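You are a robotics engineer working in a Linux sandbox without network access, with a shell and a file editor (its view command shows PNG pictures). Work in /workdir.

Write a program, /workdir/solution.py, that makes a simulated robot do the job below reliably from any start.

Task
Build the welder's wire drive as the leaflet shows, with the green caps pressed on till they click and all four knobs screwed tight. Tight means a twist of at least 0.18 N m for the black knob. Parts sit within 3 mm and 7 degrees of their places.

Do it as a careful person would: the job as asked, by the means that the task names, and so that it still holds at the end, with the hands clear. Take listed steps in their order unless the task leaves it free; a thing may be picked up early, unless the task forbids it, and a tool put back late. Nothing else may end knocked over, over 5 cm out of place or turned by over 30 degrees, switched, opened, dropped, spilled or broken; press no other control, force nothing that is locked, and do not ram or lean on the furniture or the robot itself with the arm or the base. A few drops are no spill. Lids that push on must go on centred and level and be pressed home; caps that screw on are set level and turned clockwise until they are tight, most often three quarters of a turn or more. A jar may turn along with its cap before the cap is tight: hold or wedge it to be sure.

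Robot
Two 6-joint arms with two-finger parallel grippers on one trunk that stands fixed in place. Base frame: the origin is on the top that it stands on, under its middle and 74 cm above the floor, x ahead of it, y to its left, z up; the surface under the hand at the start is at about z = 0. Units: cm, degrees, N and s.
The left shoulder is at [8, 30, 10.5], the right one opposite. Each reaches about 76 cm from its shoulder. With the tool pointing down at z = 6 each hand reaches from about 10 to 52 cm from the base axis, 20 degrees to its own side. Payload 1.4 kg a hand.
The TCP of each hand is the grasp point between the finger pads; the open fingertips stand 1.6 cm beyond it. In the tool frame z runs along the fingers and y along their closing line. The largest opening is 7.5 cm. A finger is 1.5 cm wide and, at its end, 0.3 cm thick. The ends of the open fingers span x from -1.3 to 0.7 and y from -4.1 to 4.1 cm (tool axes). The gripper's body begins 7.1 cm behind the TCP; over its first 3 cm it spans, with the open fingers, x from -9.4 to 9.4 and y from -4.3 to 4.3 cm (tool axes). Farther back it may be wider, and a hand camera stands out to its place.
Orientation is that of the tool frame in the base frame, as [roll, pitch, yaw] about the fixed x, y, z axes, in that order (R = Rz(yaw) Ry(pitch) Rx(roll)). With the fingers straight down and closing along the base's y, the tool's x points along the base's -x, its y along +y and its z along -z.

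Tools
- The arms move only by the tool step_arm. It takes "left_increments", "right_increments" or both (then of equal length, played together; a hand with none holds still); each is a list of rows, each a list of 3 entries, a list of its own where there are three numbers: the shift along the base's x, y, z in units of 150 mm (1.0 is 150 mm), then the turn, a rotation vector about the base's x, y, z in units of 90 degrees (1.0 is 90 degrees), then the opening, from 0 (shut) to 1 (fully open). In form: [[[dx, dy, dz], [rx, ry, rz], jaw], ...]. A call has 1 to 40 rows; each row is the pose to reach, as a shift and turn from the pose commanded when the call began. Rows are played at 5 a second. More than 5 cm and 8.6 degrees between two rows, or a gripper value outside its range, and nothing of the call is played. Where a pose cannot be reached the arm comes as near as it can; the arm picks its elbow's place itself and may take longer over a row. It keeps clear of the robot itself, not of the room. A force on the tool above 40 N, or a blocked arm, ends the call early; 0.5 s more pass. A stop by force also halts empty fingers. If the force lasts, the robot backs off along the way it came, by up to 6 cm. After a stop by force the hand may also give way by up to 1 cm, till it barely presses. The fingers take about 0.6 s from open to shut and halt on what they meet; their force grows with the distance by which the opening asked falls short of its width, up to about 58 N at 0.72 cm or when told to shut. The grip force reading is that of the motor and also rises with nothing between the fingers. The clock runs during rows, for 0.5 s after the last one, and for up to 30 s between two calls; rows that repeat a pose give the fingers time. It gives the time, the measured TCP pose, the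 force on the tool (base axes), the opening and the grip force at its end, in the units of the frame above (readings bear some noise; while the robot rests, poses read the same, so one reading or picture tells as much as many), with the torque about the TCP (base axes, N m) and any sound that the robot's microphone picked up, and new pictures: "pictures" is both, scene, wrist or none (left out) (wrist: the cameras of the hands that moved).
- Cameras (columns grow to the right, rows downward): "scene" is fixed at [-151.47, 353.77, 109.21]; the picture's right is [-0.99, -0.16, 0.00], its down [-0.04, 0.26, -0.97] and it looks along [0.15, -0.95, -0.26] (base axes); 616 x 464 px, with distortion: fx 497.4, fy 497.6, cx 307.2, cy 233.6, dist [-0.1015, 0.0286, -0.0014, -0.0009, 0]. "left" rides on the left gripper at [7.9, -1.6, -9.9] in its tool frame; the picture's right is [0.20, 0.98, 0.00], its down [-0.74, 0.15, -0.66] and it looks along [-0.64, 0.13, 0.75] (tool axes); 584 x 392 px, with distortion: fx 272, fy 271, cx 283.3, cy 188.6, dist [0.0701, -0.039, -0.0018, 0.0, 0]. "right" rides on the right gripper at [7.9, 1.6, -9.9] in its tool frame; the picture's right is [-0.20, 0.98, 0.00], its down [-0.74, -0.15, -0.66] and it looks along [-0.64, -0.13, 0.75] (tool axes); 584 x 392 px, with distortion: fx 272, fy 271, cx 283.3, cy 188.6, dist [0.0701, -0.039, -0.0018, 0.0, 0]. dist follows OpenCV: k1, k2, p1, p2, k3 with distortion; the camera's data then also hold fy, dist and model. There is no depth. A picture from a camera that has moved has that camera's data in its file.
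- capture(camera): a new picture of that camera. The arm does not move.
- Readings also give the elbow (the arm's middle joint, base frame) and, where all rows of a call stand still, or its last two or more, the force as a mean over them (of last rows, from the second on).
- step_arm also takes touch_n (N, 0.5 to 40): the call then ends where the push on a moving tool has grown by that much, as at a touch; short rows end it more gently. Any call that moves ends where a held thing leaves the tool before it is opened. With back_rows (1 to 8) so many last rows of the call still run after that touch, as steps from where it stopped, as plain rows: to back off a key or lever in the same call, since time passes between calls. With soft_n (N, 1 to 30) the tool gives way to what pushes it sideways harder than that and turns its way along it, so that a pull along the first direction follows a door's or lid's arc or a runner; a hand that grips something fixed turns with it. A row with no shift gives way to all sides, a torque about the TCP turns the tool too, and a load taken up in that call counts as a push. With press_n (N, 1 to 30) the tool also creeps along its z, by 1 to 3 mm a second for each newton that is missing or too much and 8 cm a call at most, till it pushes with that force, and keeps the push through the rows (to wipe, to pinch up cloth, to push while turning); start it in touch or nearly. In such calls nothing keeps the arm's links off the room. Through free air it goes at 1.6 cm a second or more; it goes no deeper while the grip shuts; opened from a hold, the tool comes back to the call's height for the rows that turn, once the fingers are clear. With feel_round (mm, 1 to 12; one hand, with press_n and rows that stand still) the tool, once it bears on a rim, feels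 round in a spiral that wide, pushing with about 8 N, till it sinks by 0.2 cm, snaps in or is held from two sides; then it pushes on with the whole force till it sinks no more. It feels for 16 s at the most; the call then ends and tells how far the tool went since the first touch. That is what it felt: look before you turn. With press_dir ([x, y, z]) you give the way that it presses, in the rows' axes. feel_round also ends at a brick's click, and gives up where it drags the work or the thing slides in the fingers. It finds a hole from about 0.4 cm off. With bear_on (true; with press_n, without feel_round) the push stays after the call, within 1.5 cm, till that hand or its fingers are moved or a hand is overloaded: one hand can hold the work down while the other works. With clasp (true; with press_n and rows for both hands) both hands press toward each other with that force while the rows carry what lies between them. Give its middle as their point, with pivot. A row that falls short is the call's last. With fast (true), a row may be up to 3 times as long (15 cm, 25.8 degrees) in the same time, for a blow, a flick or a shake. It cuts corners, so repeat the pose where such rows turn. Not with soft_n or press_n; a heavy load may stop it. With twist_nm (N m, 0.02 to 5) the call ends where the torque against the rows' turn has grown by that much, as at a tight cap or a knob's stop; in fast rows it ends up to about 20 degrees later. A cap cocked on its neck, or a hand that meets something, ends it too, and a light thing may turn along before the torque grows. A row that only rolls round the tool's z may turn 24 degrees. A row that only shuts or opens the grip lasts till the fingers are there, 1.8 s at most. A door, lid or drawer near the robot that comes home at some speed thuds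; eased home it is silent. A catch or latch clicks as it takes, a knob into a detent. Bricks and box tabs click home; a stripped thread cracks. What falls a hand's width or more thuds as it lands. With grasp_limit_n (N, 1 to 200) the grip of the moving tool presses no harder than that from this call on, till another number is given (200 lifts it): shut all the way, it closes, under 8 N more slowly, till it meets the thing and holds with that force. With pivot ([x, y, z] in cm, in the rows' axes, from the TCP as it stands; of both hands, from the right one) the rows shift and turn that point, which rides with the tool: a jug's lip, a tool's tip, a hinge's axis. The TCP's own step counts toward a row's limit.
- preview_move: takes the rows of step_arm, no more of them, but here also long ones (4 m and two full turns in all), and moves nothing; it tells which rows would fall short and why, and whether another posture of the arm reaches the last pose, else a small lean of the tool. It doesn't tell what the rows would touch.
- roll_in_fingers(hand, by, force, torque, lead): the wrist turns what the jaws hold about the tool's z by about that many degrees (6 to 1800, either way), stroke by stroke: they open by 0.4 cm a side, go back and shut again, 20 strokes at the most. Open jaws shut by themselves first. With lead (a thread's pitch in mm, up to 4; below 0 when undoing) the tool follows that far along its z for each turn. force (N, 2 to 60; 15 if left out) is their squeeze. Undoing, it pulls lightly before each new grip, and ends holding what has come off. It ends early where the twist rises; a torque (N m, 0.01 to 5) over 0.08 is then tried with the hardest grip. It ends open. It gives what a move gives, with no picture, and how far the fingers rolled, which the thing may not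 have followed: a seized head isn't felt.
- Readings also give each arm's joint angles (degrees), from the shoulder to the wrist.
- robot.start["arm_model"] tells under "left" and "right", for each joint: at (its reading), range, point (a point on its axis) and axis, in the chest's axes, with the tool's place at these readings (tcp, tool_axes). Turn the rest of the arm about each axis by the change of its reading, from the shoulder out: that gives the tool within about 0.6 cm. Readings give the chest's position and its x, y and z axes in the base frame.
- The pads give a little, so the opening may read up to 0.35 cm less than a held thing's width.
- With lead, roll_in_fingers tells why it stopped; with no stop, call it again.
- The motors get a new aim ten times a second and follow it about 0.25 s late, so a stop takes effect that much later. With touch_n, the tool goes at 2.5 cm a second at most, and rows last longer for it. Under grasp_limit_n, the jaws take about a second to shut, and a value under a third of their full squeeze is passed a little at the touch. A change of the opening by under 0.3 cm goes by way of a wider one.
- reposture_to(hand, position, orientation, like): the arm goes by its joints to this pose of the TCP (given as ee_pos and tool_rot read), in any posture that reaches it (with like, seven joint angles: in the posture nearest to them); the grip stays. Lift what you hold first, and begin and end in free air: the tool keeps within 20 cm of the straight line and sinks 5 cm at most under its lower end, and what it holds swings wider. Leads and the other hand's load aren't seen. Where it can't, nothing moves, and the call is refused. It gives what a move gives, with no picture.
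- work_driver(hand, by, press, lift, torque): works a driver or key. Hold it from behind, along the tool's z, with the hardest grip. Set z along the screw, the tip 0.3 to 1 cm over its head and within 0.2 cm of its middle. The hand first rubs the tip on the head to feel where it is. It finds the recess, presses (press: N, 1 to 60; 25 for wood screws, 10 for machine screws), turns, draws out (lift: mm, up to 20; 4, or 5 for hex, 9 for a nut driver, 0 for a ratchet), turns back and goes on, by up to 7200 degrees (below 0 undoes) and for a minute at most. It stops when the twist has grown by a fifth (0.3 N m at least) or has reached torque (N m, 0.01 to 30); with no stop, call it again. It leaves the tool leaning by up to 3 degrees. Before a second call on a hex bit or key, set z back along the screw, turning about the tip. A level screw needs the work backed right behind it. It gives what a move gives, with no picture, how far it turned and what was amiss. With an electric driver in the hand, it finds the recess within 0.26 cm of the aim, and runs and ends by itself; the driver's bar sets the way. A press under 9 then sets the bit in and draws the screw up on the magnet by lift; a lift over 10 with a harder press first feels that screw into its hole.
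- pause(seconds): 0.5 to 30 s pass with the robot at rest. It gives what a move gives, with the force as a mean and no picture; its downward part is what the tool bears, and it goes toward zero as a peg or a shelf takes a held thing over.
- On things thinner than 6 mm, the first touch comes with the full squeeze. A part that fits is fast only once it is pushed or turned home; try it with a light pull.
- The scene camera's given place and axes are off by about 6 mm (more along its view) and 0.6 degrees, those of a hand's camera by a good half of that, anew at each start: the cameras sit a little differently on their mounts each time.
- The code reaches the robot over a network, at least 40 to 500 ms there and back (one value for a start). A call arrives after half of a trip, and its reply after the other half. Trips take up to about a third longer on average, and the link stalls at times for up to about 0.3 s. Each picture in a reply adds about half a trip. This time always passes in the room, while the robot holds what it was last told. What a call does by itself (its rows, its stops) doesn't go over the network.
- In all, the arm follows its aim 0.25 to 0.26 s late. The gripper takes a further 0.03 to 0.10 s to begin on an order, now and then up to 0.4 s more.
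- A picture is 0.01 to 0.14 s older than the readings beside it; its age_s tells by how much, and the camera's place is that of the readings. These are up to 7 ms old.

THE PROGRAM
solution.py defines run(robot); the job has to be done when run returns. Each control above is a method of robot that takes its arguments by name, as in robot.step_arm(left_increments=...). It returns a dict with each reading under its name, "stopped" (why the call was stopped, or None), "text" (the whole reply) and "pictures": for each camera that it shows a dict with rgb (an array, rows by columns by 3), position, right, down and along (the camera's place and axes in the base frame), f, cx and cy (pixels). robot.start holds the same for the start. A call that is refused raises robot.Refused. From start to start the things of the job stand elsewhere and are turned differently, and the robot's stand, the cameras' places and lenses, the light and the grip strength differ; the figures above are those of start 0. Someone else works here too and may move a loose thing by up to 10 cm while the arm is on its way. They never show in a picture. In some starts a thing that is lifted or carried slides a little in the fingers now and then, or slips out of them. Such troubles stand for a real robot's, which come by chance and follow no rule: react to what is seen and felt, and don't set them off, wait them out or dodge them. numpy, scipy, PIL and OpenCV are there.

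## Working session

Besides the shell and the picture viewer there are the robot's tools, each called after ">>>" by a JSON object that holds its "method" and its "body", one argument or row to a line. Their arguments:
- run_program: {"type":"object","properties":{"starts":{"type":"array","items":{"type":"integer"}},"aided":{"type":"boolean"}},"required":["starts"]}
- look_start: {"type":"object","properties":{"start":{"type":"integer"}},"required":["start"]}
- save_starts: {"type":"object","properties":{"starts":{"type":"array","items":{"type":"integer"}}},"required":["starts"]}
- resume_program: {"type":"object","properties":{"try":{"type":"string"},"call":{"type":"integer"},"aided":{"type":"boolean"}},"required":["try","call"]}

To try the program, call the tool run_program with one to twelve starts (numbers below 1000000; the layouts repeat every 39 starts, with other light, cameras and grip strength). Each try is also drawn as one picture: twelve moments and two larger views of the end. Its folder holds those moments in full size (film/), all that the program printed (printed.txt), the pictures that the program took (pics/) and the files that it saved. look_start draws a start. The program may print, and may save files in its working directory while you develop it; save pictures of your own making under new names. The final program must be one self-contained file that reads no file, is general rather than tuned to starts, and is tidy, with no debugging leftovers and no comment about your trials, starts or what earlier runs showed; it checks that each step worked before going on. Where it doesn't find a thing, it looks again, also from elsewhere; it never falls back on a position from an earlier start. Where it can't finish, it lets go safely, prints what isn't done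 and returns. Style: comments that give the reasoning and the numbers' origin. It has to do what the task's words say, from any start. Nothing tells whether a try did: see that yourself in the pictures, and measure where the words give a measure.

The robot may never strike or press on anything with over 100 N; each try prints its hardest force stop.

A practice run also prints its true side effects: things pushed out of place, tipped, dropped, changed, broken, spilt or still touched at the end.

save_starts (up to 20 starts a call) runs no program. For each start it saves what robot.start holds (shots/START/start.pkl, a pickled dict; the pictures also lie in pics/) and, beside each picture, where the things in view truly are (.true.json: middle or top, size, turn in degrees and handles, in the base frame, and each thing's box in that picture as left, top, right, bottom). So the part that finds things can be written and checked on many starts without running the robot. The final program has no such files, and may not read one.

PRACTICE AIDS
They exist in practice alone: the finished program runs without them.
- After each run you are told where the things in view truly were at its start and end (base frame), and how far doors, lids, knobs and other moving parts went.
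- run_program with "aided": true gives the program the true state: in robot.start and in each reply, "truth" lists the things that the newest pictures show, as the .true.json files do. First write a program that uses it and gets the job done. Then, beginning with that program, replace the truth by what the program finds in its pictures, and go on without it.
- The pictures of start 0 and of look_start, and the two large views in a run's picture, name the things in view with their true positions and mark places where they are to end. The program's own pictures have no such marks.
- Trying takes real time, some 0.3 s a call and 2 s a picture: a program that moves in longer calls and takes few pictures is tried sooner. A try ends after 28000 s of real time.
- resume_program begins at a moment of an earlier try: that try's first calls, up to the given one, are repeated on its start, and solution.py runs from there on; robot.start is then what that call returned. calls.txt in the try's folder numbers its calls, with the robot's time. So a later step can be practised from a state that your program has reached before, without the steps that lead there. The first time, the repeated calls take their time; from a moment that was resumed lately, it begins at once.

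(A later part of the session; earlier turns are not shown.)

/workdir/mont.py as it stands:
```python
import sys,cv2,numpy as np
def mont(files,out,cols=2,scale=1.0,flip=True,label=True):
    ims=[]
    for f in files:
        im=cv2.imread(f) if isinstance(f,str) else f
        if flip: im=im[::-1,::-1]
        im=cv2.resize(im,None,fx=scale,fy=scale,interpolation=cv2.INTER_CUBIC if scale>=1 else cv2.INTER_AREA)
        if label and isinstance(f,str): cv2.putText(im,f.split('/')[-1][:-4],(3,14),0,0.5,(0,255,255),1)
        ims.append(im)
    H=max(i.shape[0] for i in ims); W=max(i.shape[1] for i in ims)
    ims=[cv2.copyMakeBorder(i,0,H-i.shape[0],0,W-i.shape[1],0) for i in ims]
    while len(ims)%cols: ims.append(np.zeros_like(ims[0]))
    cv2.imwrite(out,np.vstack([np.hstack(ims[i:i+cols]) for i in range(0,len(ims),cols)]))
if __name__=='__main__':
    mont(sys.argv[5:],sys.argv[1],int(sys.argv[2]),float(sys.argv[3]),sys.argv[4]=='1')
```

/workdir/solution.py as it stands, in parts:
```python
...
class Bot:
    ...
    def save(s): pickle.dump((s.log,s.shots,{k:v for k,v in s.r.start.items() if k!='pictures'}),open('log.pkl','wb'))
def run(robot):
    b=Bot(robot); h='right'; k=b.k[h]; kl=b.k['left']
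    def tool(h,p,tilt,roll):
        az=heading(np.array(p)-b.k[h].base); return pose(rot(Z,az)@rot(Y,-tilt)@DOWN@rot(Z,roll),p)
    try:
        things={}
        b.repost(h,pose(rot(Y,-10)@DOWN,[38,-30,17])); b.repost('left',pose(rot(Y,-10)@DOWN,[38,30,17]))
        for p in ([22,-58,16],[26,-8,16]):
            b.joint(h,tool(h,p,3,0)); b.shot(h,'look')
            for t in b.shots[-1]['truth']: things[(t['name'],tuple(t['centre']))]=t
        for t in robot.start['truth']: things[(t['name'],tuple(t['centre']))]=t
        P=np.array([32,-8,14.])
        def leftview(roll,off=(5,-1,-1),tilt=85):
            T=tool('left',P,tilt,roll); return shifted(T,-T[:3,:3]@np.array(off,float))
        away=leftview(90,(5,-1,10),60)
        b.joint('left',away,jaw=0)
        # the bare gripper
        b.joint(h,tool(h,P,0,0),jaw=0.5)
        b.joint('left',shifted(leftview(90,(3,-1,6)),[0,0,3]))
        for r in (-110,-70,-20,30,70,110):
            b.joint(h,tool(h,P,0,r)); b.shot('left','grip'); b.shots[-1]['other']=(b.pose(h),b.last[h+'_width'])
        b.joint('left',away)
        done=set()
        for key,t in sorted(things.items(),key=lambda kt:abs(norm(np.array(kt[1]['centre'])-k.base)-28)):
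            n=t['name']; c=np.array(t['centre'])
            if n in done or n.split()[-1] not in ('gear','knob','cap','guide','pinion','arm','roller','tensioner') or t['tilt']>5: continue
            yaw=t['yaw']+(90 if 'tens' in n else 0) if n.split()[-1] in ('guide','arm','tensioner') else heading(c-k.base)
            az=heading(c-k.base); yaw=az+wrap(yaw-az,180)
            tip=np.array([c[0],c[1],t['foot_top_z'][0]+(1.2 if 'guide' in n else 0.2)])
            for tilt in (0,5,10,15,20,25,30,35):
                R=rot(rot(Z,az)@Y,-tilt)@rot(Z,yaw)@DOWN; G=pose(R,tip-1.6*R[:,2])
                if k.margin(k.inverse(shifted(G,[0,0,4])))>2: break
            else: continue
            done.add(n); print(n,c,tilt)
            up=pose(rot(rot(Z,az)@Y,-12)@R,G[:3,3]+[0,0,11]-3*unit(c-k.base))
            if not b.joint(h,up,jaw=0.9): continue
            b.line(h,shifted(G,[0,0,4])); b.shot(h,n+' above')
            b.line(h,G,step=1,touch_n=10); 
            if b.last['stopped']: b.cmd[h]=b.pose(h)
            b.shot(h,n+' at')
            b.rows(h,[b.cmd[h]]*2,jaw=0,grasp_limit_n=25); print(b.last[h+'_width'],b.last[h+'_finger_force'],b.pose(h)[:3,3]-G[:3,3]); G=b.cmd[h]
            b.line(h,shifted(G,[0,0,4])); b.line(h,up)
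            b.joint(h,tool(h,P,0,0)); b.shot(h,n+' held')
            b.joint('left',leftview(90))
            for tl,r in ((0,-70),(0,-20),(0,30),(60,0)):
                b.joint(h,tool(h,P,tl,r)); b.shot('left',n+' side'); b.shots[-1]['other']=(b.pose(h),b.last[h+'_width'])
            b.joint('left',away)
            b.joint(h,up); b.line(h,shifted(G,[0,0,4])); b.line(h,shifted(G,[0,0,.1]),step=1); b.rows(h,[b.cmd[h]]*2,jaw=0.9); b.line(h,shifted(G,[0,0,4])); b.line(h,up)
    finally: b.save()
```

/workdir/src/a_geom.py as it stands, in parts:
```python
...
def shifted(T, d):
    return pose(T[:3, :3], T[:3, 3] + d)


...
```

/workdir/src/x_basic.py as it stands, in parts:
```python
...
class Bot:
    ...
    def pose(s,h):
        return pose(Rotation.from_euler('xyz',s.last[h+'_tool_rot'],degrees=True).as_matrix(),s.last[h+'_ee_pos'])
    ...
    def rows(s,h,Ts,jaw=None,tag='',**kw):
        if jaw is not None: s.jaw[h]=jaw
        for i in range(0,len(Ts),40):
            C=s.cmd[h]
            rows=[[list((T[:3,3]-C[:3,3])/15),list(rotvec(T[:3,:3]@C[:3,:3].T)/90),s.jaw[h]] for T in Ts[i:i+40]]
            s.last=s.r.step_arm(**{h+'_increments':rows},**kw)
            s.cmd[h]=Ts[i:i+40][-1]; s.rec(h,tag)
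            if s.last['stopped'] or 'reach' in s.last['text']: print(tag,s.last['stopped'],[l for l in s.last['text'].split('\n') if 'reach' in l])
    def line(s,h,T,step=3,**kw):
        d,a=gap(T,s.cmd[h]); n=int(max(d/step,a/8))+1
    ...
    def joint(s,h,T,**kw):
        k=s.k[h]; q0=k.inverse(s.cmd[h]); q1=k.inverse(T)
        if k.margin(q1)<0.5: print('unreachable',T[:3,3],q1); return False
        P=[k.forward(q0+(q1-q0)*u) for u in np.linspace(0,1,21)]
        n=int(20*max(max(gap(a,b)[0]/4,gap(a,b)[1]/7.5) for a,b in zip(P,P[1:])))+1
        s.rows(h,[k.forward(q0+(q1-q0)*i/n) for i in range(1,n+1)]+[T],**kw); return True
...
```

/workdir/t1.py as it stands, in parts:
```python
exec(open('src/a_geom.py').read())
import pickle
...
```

View /tmp/a.png

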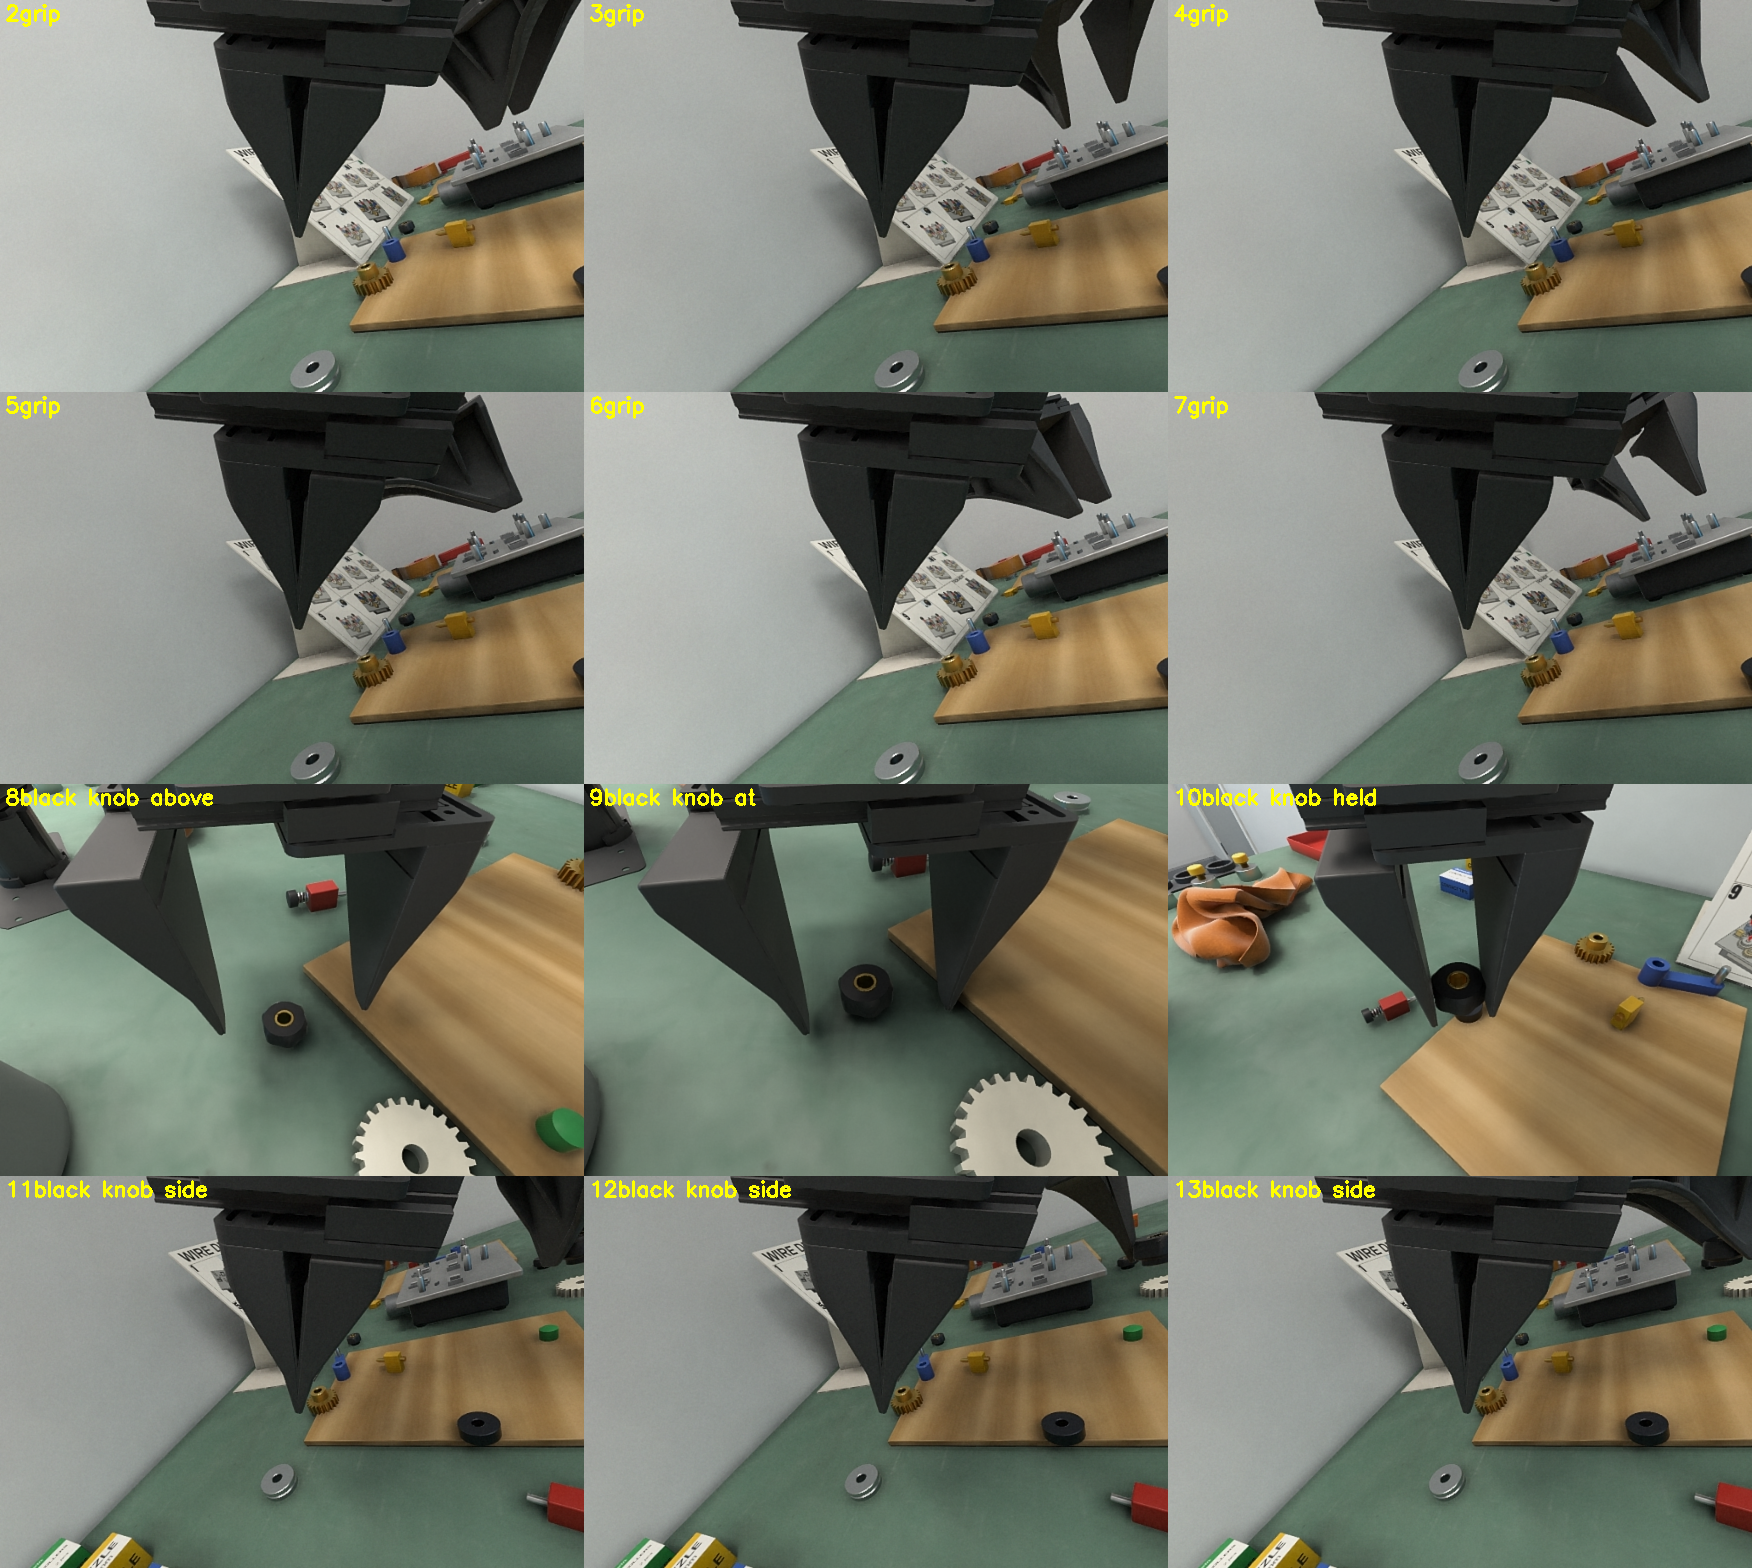

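View /tmp/b.png

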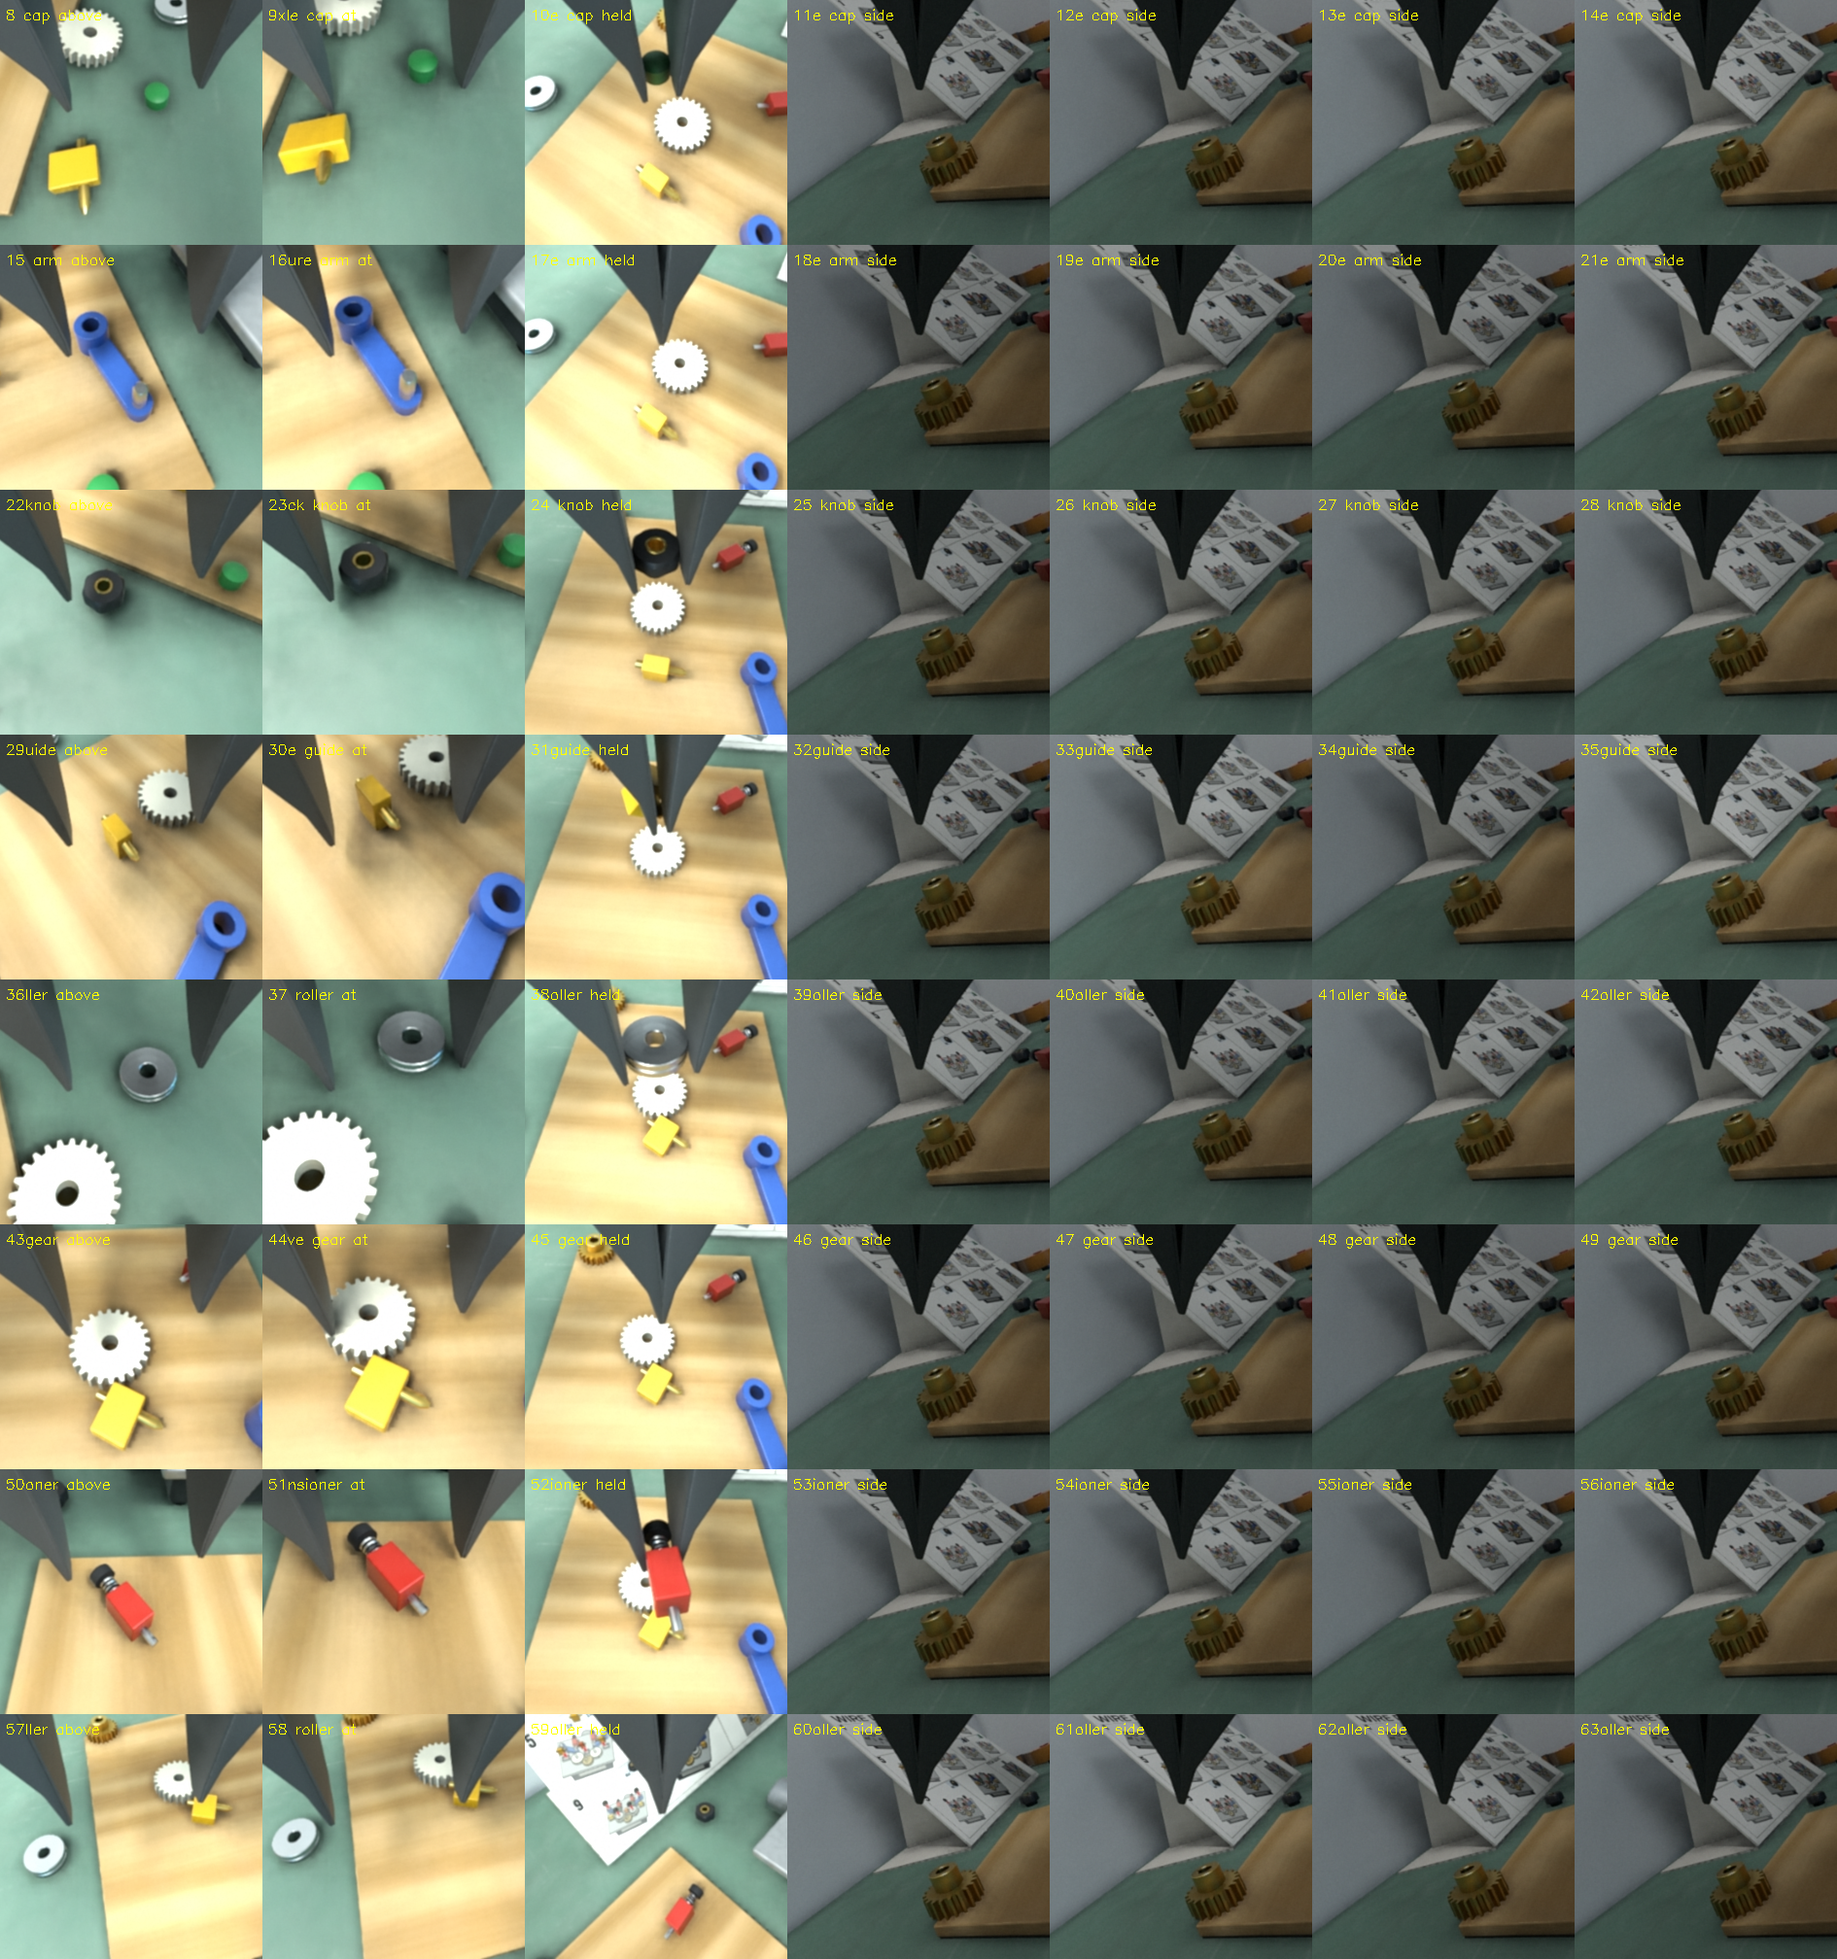

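```bash
cd /workdir; python3 - <<'E'
s=open('src/x_basic.py').read()
s=s.replace("""if 'reach' in l])
""","""if 'reach' in l]); s.cmd[h]=s.pose(h); return
""")
open('src/x_basic.py','w').write(s)
t=open('solution.py').read(); t=t[t.index('def run('):]
t=t.replace("P=np.array([32,-8,14.])","P=np.array([30,-13,14.])").replace("away=leftview(90,(5,-1,10),60)","away=tool('left',[40,14,24],60,90)")
t=t.replace("b.joint('left',shifted(leftview(90,(3,-1,6)),[0,0,3]))","b.joint('left',shifted(leftview(90,(9,-1,6),70),[0,0,4]))")
t=t.replace("b.joint(h,tool(h,P,0,0),jaw=0.5)","b.joint(h,tool(h,P,0,0),jaw=0.5)").replace("b.joint('left',away,jaw=0)","b.joint(h,tool(h,P,0,0)); b.joint('left',away,jaw=0)")
t=t.replace("b.joint('left',leftview(90))","b.joint('left',leftview(90,(6,-1,6),75)); b.joint('left',leftview(90,(6,-1,0.5)))").replace("            b.joint('left',away)\n            b.joint(h,up)","            b.joint(h,tool(h,P,0,0)); b.joint('left',leftview(90,(6,-1,6),75)); b.joint('left',away)\n            b.joint(h,up)")
t=t.replace("jaw=0.9","jaw=jw").replace("            done.add(n)","            jw=min(1,(min(t['size'][:2])+3)/7.5)\n            done.add(n)").replace("(1.2 if 'guide' in n else 0.2)","(0.5 if 'guide' in n else 0.2)").replace("(0,-70),(0,-20),(0,30),(60,0)","(0,-60),(0,-10),(0,40),(50,0)")
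open('solution.py','w').write(open('src/a_geom.py').read()+s+t)
E
```

```text
(no output)
```

>>> {"method": "run_program", "body": {
  "starts": [2,12],
  "aided": true
}}

```text
start 2: the program ran to its end; ended at 456 s after 313 calls; force stops 0; side effects: none; picture: runs/007_start2/film.png
truly, at the start (base frame, cm): white drive gear middle [17.4, -11.5, 0.6], turned -53.0 degrees; grooved steel roller middle [49.2, 6.4, 0.6], turned 134.0 degrees; blue pressure arm middle [47.9, -14.9, 2.6], turned -70.0 degrees; yellow wire guide middle [39.7, -12.3, 2.3], turned -14.0 degrees; white drive gear middle [17.1, -28.2, 0.6], turned -51.0 degrees; grooved steel roller middle [51.7, -71.3, 0.6], turned 163.0 degrees; yellow wire guide middle [48.6, -46.4, 0.6], turned -19.0 degrees; brass pinion middle [48.1, -5.9, 2.1], turned -36.0 degrees; black knob middle [48.6, -26.2, 0.9], turned -103.0 degrees; wire drive body middle [33.5, -35.0, 4.9], turned -90.0 degrees; contact tip box middle [53.5, 20.0, 1.4], turned -90.0 degrees; orange spatter blanket middle [24.5, 38.9, 2.3], its own corners [[22.6, 40.0, 0.1], [19.7, 25.6, 2.7], [24.0, 37.9, 6.7], [31.9, 54.5, 0.6]], 24% lying open; leaflet middle [62.5, -35.0, 13.3], turned -90.0 degrees; drive parts board middle [34.5, -10.0, 0.5], turned -90.0 degrees; gas nozzle box middle [61.5, 20.0, 1.8], turned -90.0 degrees; blanket weight middle [32.4, 58.5, 2.3], turned -90.0 degrees
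truly, at the end (base frame, cm): white drive gear middle [31.0, -12.8, 1.5], turned -100.0 degrees; grooved steel roller middle [49.2, 6.4, 0.6], turned 134.0 degrees; white drive gear middle [17.1, -28.2, 0.6], turned -51.0 degrees; grooved steel roller middle [51.7, -71.3, 0.6], turned 163.0 degrees; blue pressure arm middle [32.8, -67.1, 2.6], turned -6.0 degrees; black pressure roller middle [9.9, -42.6, 0.6], turned -114.0 degrees; yellow wire guide middle [48.6, -46.4, 0.6], turned -19.0 degrees; brass pinion middle [48.1, -5.9, 2.1], turned -36.0 degrees; orange middle guide middle [11.4, -71.3, 1.4], turned 72.0 degrees; green axle cap middle [23.7, -14.7, 1.6], turned 110.0 degrees; black knob middle [18.1, -41.9, 0.9], turned 21.0 degrees; contact tip box middle [53.5, 20.0, 1.4], turned -90.0 degrees; drive parts board middle [34.5, -10.0, 0.5], turned -90.0 degrees; gas nozzle box middle [61.5, 20.0, 1.8], turned -90.0 degrees; drive roller box middle [69.5, 20.0, 1.6], turned -90.0 degrees; orange spatter blanket middle [24.5, 38.9, 2.3], its own corners [[22.6, 40.0, 0.1], [19.7, 25.6, 2.7], [24.0, 37.9, 6.7], [31.9, 54.5, 0.6]], 24% lying open
truly, parts that move: brown carton back bottom flap turns from 90 (shut) to 0 (open) degrees: 0 at the start, 0 to 0 on the way, 0 at the end
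ort by 2.3 cm and 2.0 degrees)']
 None ['right hand out of reach, approached as far as the arm can: row 1 (row 1: the arm would meet the other arm; short by 2.8 cm and 4.0 degrees)']
 None ['right hand out of reach, approached as far as the arm can: row 1 (row 1: the arm would meet the other arm; short by 1.0 cm and 1.0 degrees)']
0.0 9.7 [ 0.51 -3.96 11.21]
 None ['right hand out of reach, approached as far as the arm can: row 2 (row 2: the arm would meet the other arm; short by 2.4 cm and 1.0 degrees)']
 None ['right hand out of reach, approached as far as the arm can: row 7 (row 7: the arm would meet the other arm; short by 1.3 cm and 4.0 degrees)']
 None ['right hand out of reach, approached as far as the arm can: row 4 (row 4: the arm would meet the other arm; short by 0.9 cm and 0.0 degrees)']
 None ['right hand out of reach, approached as far as the arm can: row 2 (row 2: the arm would meet the other arm; short by 2.4 cm and 1.0 degrees)']
blue pressure arm [ 47.9 -14.9   2.6] 0
1.53 25.7 [-0.04 -0.01  0.23]
brass pinion [48.1 -5.9  2.1] 10
 stopped in row 2 (right hand): the force on the tool changed by as much as was asked; the commanded pose now lies on the row's line, as far along as the tool got []
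0.0 40.5 [-0.19885454 -0.09200611  3.6943076 ]
 None ['right hand out of reach, approached as far as the arm can: row 2 (row 2: joint 4 at its end (1 is at the shoulder); short by 1.8 cm and 0.0 degrees)']
 None ['right hand out of reach, approached as far as the arm can: row 2 (row 2: joint 4 at its end (1 is at the shoulder); short by 0.8 cm and 2.0 degrees)']
 None ['right hand out of reach, approached as far as the arm can: row 2 (row 2: joint 4 at its end (1 is at the shoulder); short by 1.5 cm and 0.0 degrees)']
grooved steel roller [49.2  6.4  0.6] 25
 stopped in row 2 (right hand): the force on the tool changed by as much as was asked; the commanded pose now lies on the row's line, as far along as the tool got []
0.0 10.8 [-0.8128809  -0.55431698  3.53990754]
 None ["right hand out of reach, approached as far as the arm can: row 2 (row 2: the arm can't take that pose from this posture; short by 2.1 cm and 0.0 degrees)"]
 None ["right hand out of reach, approached as far as the arm can: row 2 (row 2: the arm can't take that pose from this posture; short by 0.7 cm and 3.0 degrees)"]
 None ["right hand out of reach, approached as far as the arm can: row 2 (row 2: the arm can't take that pose from this posture; short by 2.0 cm and 0.0 degrees)"]

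start 12: the program ran to its end; ended at 544 s after 313 calls; force stops 0; side effects: none; picture: runs/007_start12/film.png
truly, at the start (base frame, cm): white drive gear middle [37.6, -4.1, 1.5], turned 71.0 degrees; blue pressure arm middle [43.6, -14.6, 2.6], turned -4.0 degrees; red tensioner middle [49.7, -8.5, 1.2], turned 112.0 degrees; yellow wire guide middle [45.1, -21.1, 2.3], turned -135.0 degrees; blue pressure arm middle [46.0, -57.9, 2.6], turned -172.0 degrees; brass pinion middle [17.5, 4.0, 1.2], turned -33.0 degrees; orange middle guide middle [48.2, -53.2, 2.3], turned -84.0 degrees; black knob middle [46.4, 6.8, 0.9], turned 121.0 degrees; black knob middle [48.7, -36.4, 0.9], turned 98.0 degrees; wire drive body middle [33.5, -35.0, 4.9], turned -90.0 degrees; contact tip box middle [53.5, 20.0, 1.4], turned -90.0 degrees; orange spatter blanket middle [24.5, 38.9, 2.3], its own corners [[22.6, 40.0, 0.1], [19.7, 25.6, 2.7], [24.0, 37.9, 6.7], [31.9, 54.5, 0.6]], 24% lying open; leaflet middle [62.5, -35.0, 13.3], turned -90.0 degrees; drive parts board middle [34.5, -10.0, 0.5], turned -90.0 degrees; gas nozzle box middle [61.5, 20.0, 1.8], turned -90.0 degrees; blanket weight middle [32.4, 58.5, 2.3], turned -90.0 degrees
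truly, at the end (base frame, cm): white drive gear middle [37.7, -4.1, 1.5], turned 72.0 degrees; blue pressure arm middle [43.6, -14.7, 2.6], turned -5.0 degrees; black pressure roller middle [28.6, -18.2, 1.5], turned 37.0 degrees; white drive gear middle [50.1, -74.6, 0.6], turned -78.0 degrees; grooved steel roller middle [25.6, -65.6, 1.5], turned 21.0 degrees; blue pressure arm middle [46.0, -57.9, 2.6], turned -172.0 degrees; red tensioner middle [6.8, -65.5, 1.0], turned 55.0 degrees; black pressure roller middle [10.5, -51.5, 0.6], turned 118.0 degrees; yellow wire guide middle [33.4, -55.3, 2.3], turned 162.0 degrees; brass pinion middle [17.5, 3.9, 1.2], turned -33.0 degrees; orange middle guide middle [48.2, -53.2, 2.3], turned -84.0 degrees; black knob middle [18.8, -44.7, 0.9], turned 128.0 degrees; black knob middle [17.7, -62.7, 1.3], turned 95.0 degrees; drive parts board middle [34.5, -60.0, 0.5], turned -90.0 degrees; wire drive body middle [33.5, -35.0, 4.9], turned -90.0 degrees; leaflet middle [64.0, -34.9, 13.3], turned -91.0 degrees
green axle cap [24.6 -7.2  1.6] 0
1.52 21.7 [-0.08 -0.07  0.04]
black pressure roller [ 28.6 -18.2   1.5] 0
2.89 21.0 [-0.06  0.05  0.06]
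brass pinion [17.5  4.   1.2] 0
3.74 21.5 [-0.11  0.    0.35]
red tensioner [  6.7 -65.9   1. ] 0
1.55 21.1 [-0.13 -0.39  0.59]
yellow wire guide [ 33.2 -55.5   2.3] 0
1.15 21.9 [ 0.   -0.03 -0.01]
grooved steel roller [ 25.4 -65.7   1.5] 0
3.63 21.2 [-0.23 -0.13  0.26]
blue pressure arm [ 43.6 -14.6   2.6] 0
1.55 21.6 [-0.1  -0.04  0.08]
white drive gear [37.6 -4.1  1.5] 0
4.55 21.3 [-0.02 -0.05  0.12]
black knob [ 48.7 -36.4   0.9] 0
2.55 21.0 [-0.16  0.16  0.54]
orange middle guide [ 48.2 -53.2   2.3] 5
 stopped in row 2 (right hand): the force on the tool changed by as much as was asked; the commanded pose now lies on the row's line, as far along as the tool got []
0.0 42.7 [-0.08779346  0.02283128  3.65608848]
 None ['right hand out of reach, approached as far as the arm can: row 1 (row 1: joint 4 at its end (1 is at the shoulder); short by 0.7 cm and 0.0 degrees)']
 None ['right hand out of reach, approached as far as the arm can: row 2 (row 2: joint 4 at its end (1 is at the shoulder); short by 1.1 cm and 3.0 degrees)']
 None ['right hand out of reach, approached as far as the arm can: row 1 (row 1: joint 4 at its end (1 is at the shoulder); short by 0.9 cm and 0.0 degrees)']
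```

```bash
cd /workdir; python3 - <<'E'
import pickle,cv2
from mont import mont
L,S,st=pickle.load(open('runs/007_start2/log.pkl','rb'))
ims=[]
for i,s in enumerate(S):
    im=s['pic']['rgb'][::-1,::-1,::-1].copy(); cv2.putText(im,str(i)+s['tag'],(5,20),0,0.7,(0,255,255),2); ims.append(im)
mont(ims[2:8]+ims[11:14],'/tmp/a.png',3,1,flip=False)
print([(i,s['tag']) for i,s in enumerate(S) if 'above' in s['tag']])
E
```

```text
[(8, 'black knob above'), (15, 'green axle cap above'), (22, 'white drive gear above'), (29, 'yellow wire guide above'), (36, 'black pressure roller above'), (43, 'orange middle guide above'), (50, 'red tensioner above'), (57, 'blue pressure arm above'), (64, 'brass pinion above'), (71, 'grooved steel roller above')]
```

View /tmp/a.png

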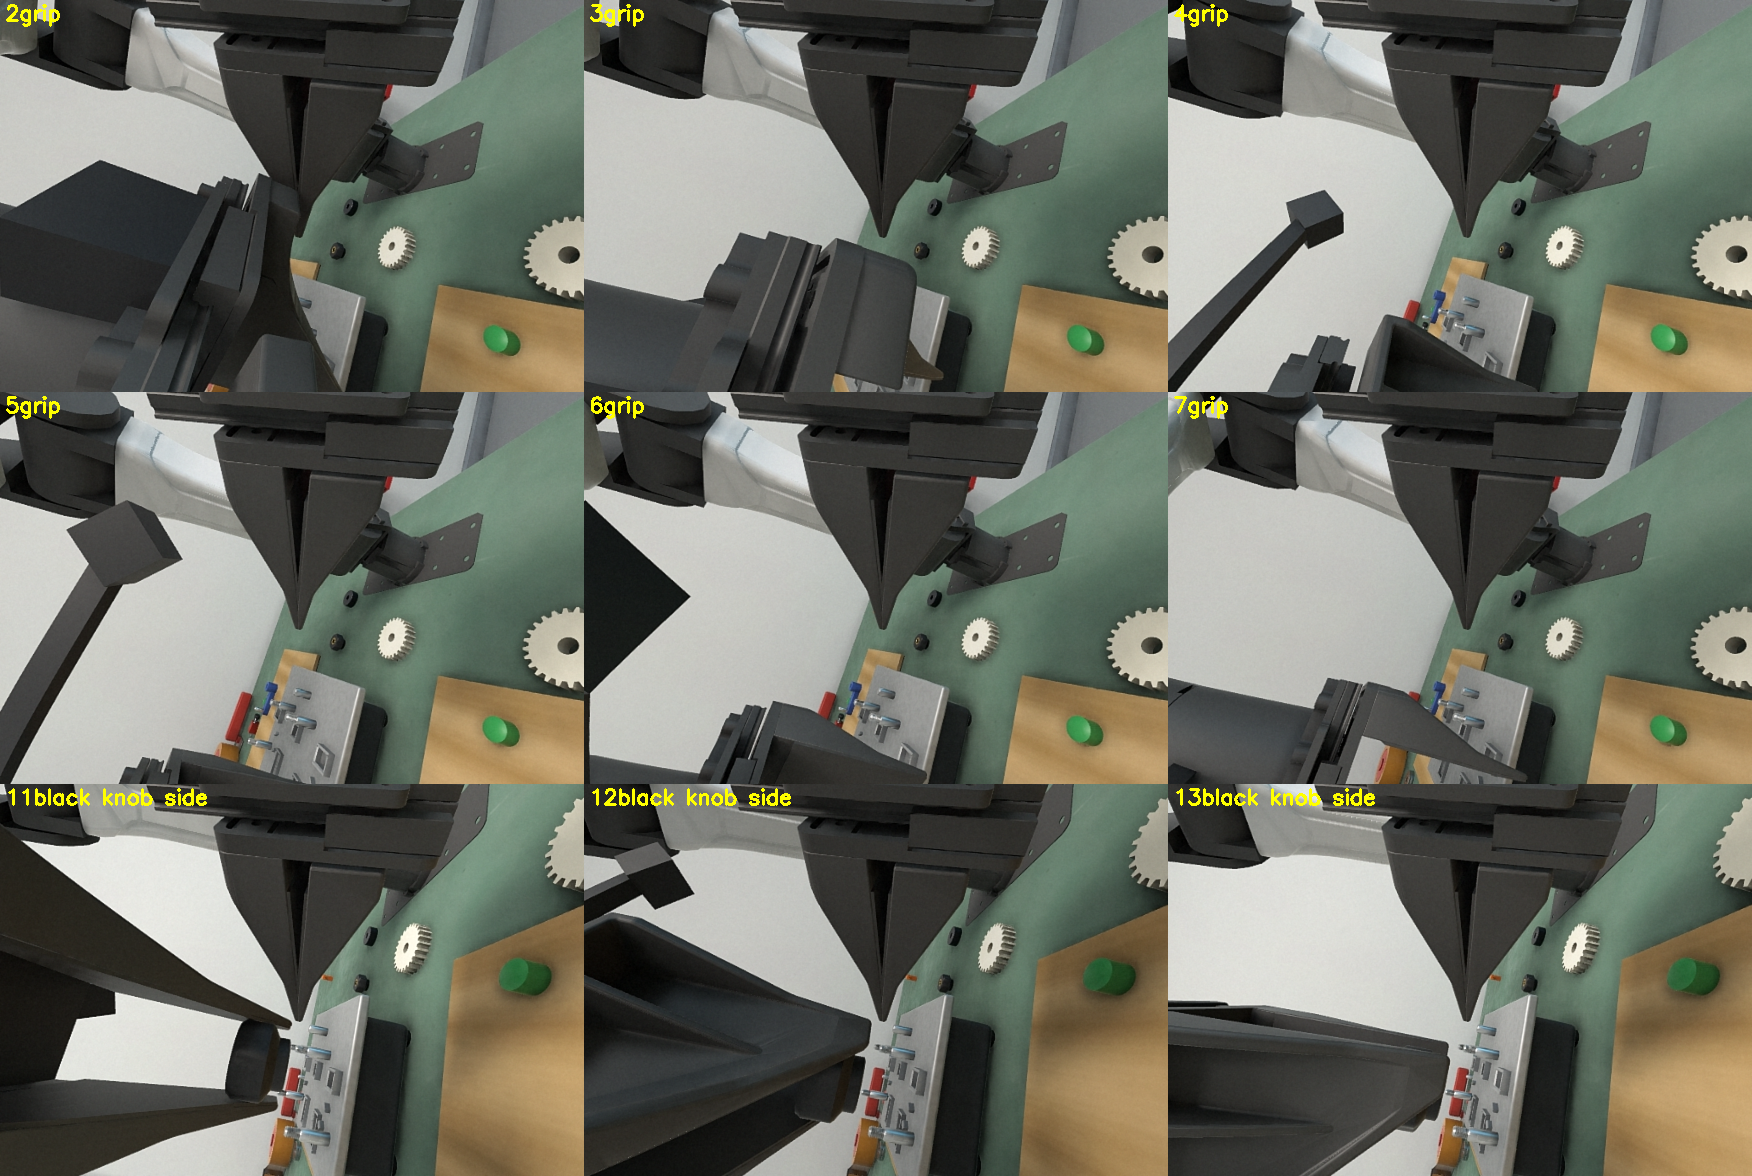

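```bash
cd /workdir; python3 - <<'E'
import pickle,cv2,numpy as np
from mont import mont
def rows(run,ids):
    L,S,st=pickle.load(open(f'runs/{run}/log.pkl','rb'))
    ims=[]
    for i0 in ids:
        for i in range(i0+1,i0+7):
            s=S[i]; im=s['pic']['rgb'][::-1,::-1,::-1]
            if s['h']=='left': im=np.rot90(im[200:392,170:362],-1)
            else: im=cv2.resize(im[145:273,230:358],(192,192),interpolation=cv2.INTER_CUBIC)
            im=(255*(im/255.)**0.7).astype(np.uint8).copy(); cv2.putText(im,str(i),(5,15),0,0.4,(0,255,255),1); ims.append(im)
    return ims
mont(rows('007_start12',[8,22,29,36,43]),'/tmp/a.png',6,1.5,flip=False)
mont(rows('007_start12',[50,57,64])+rows('007_start2',[43]),'/tmp/b.png',6,1.5,flip=False)
E
```

```text
(no output)
```

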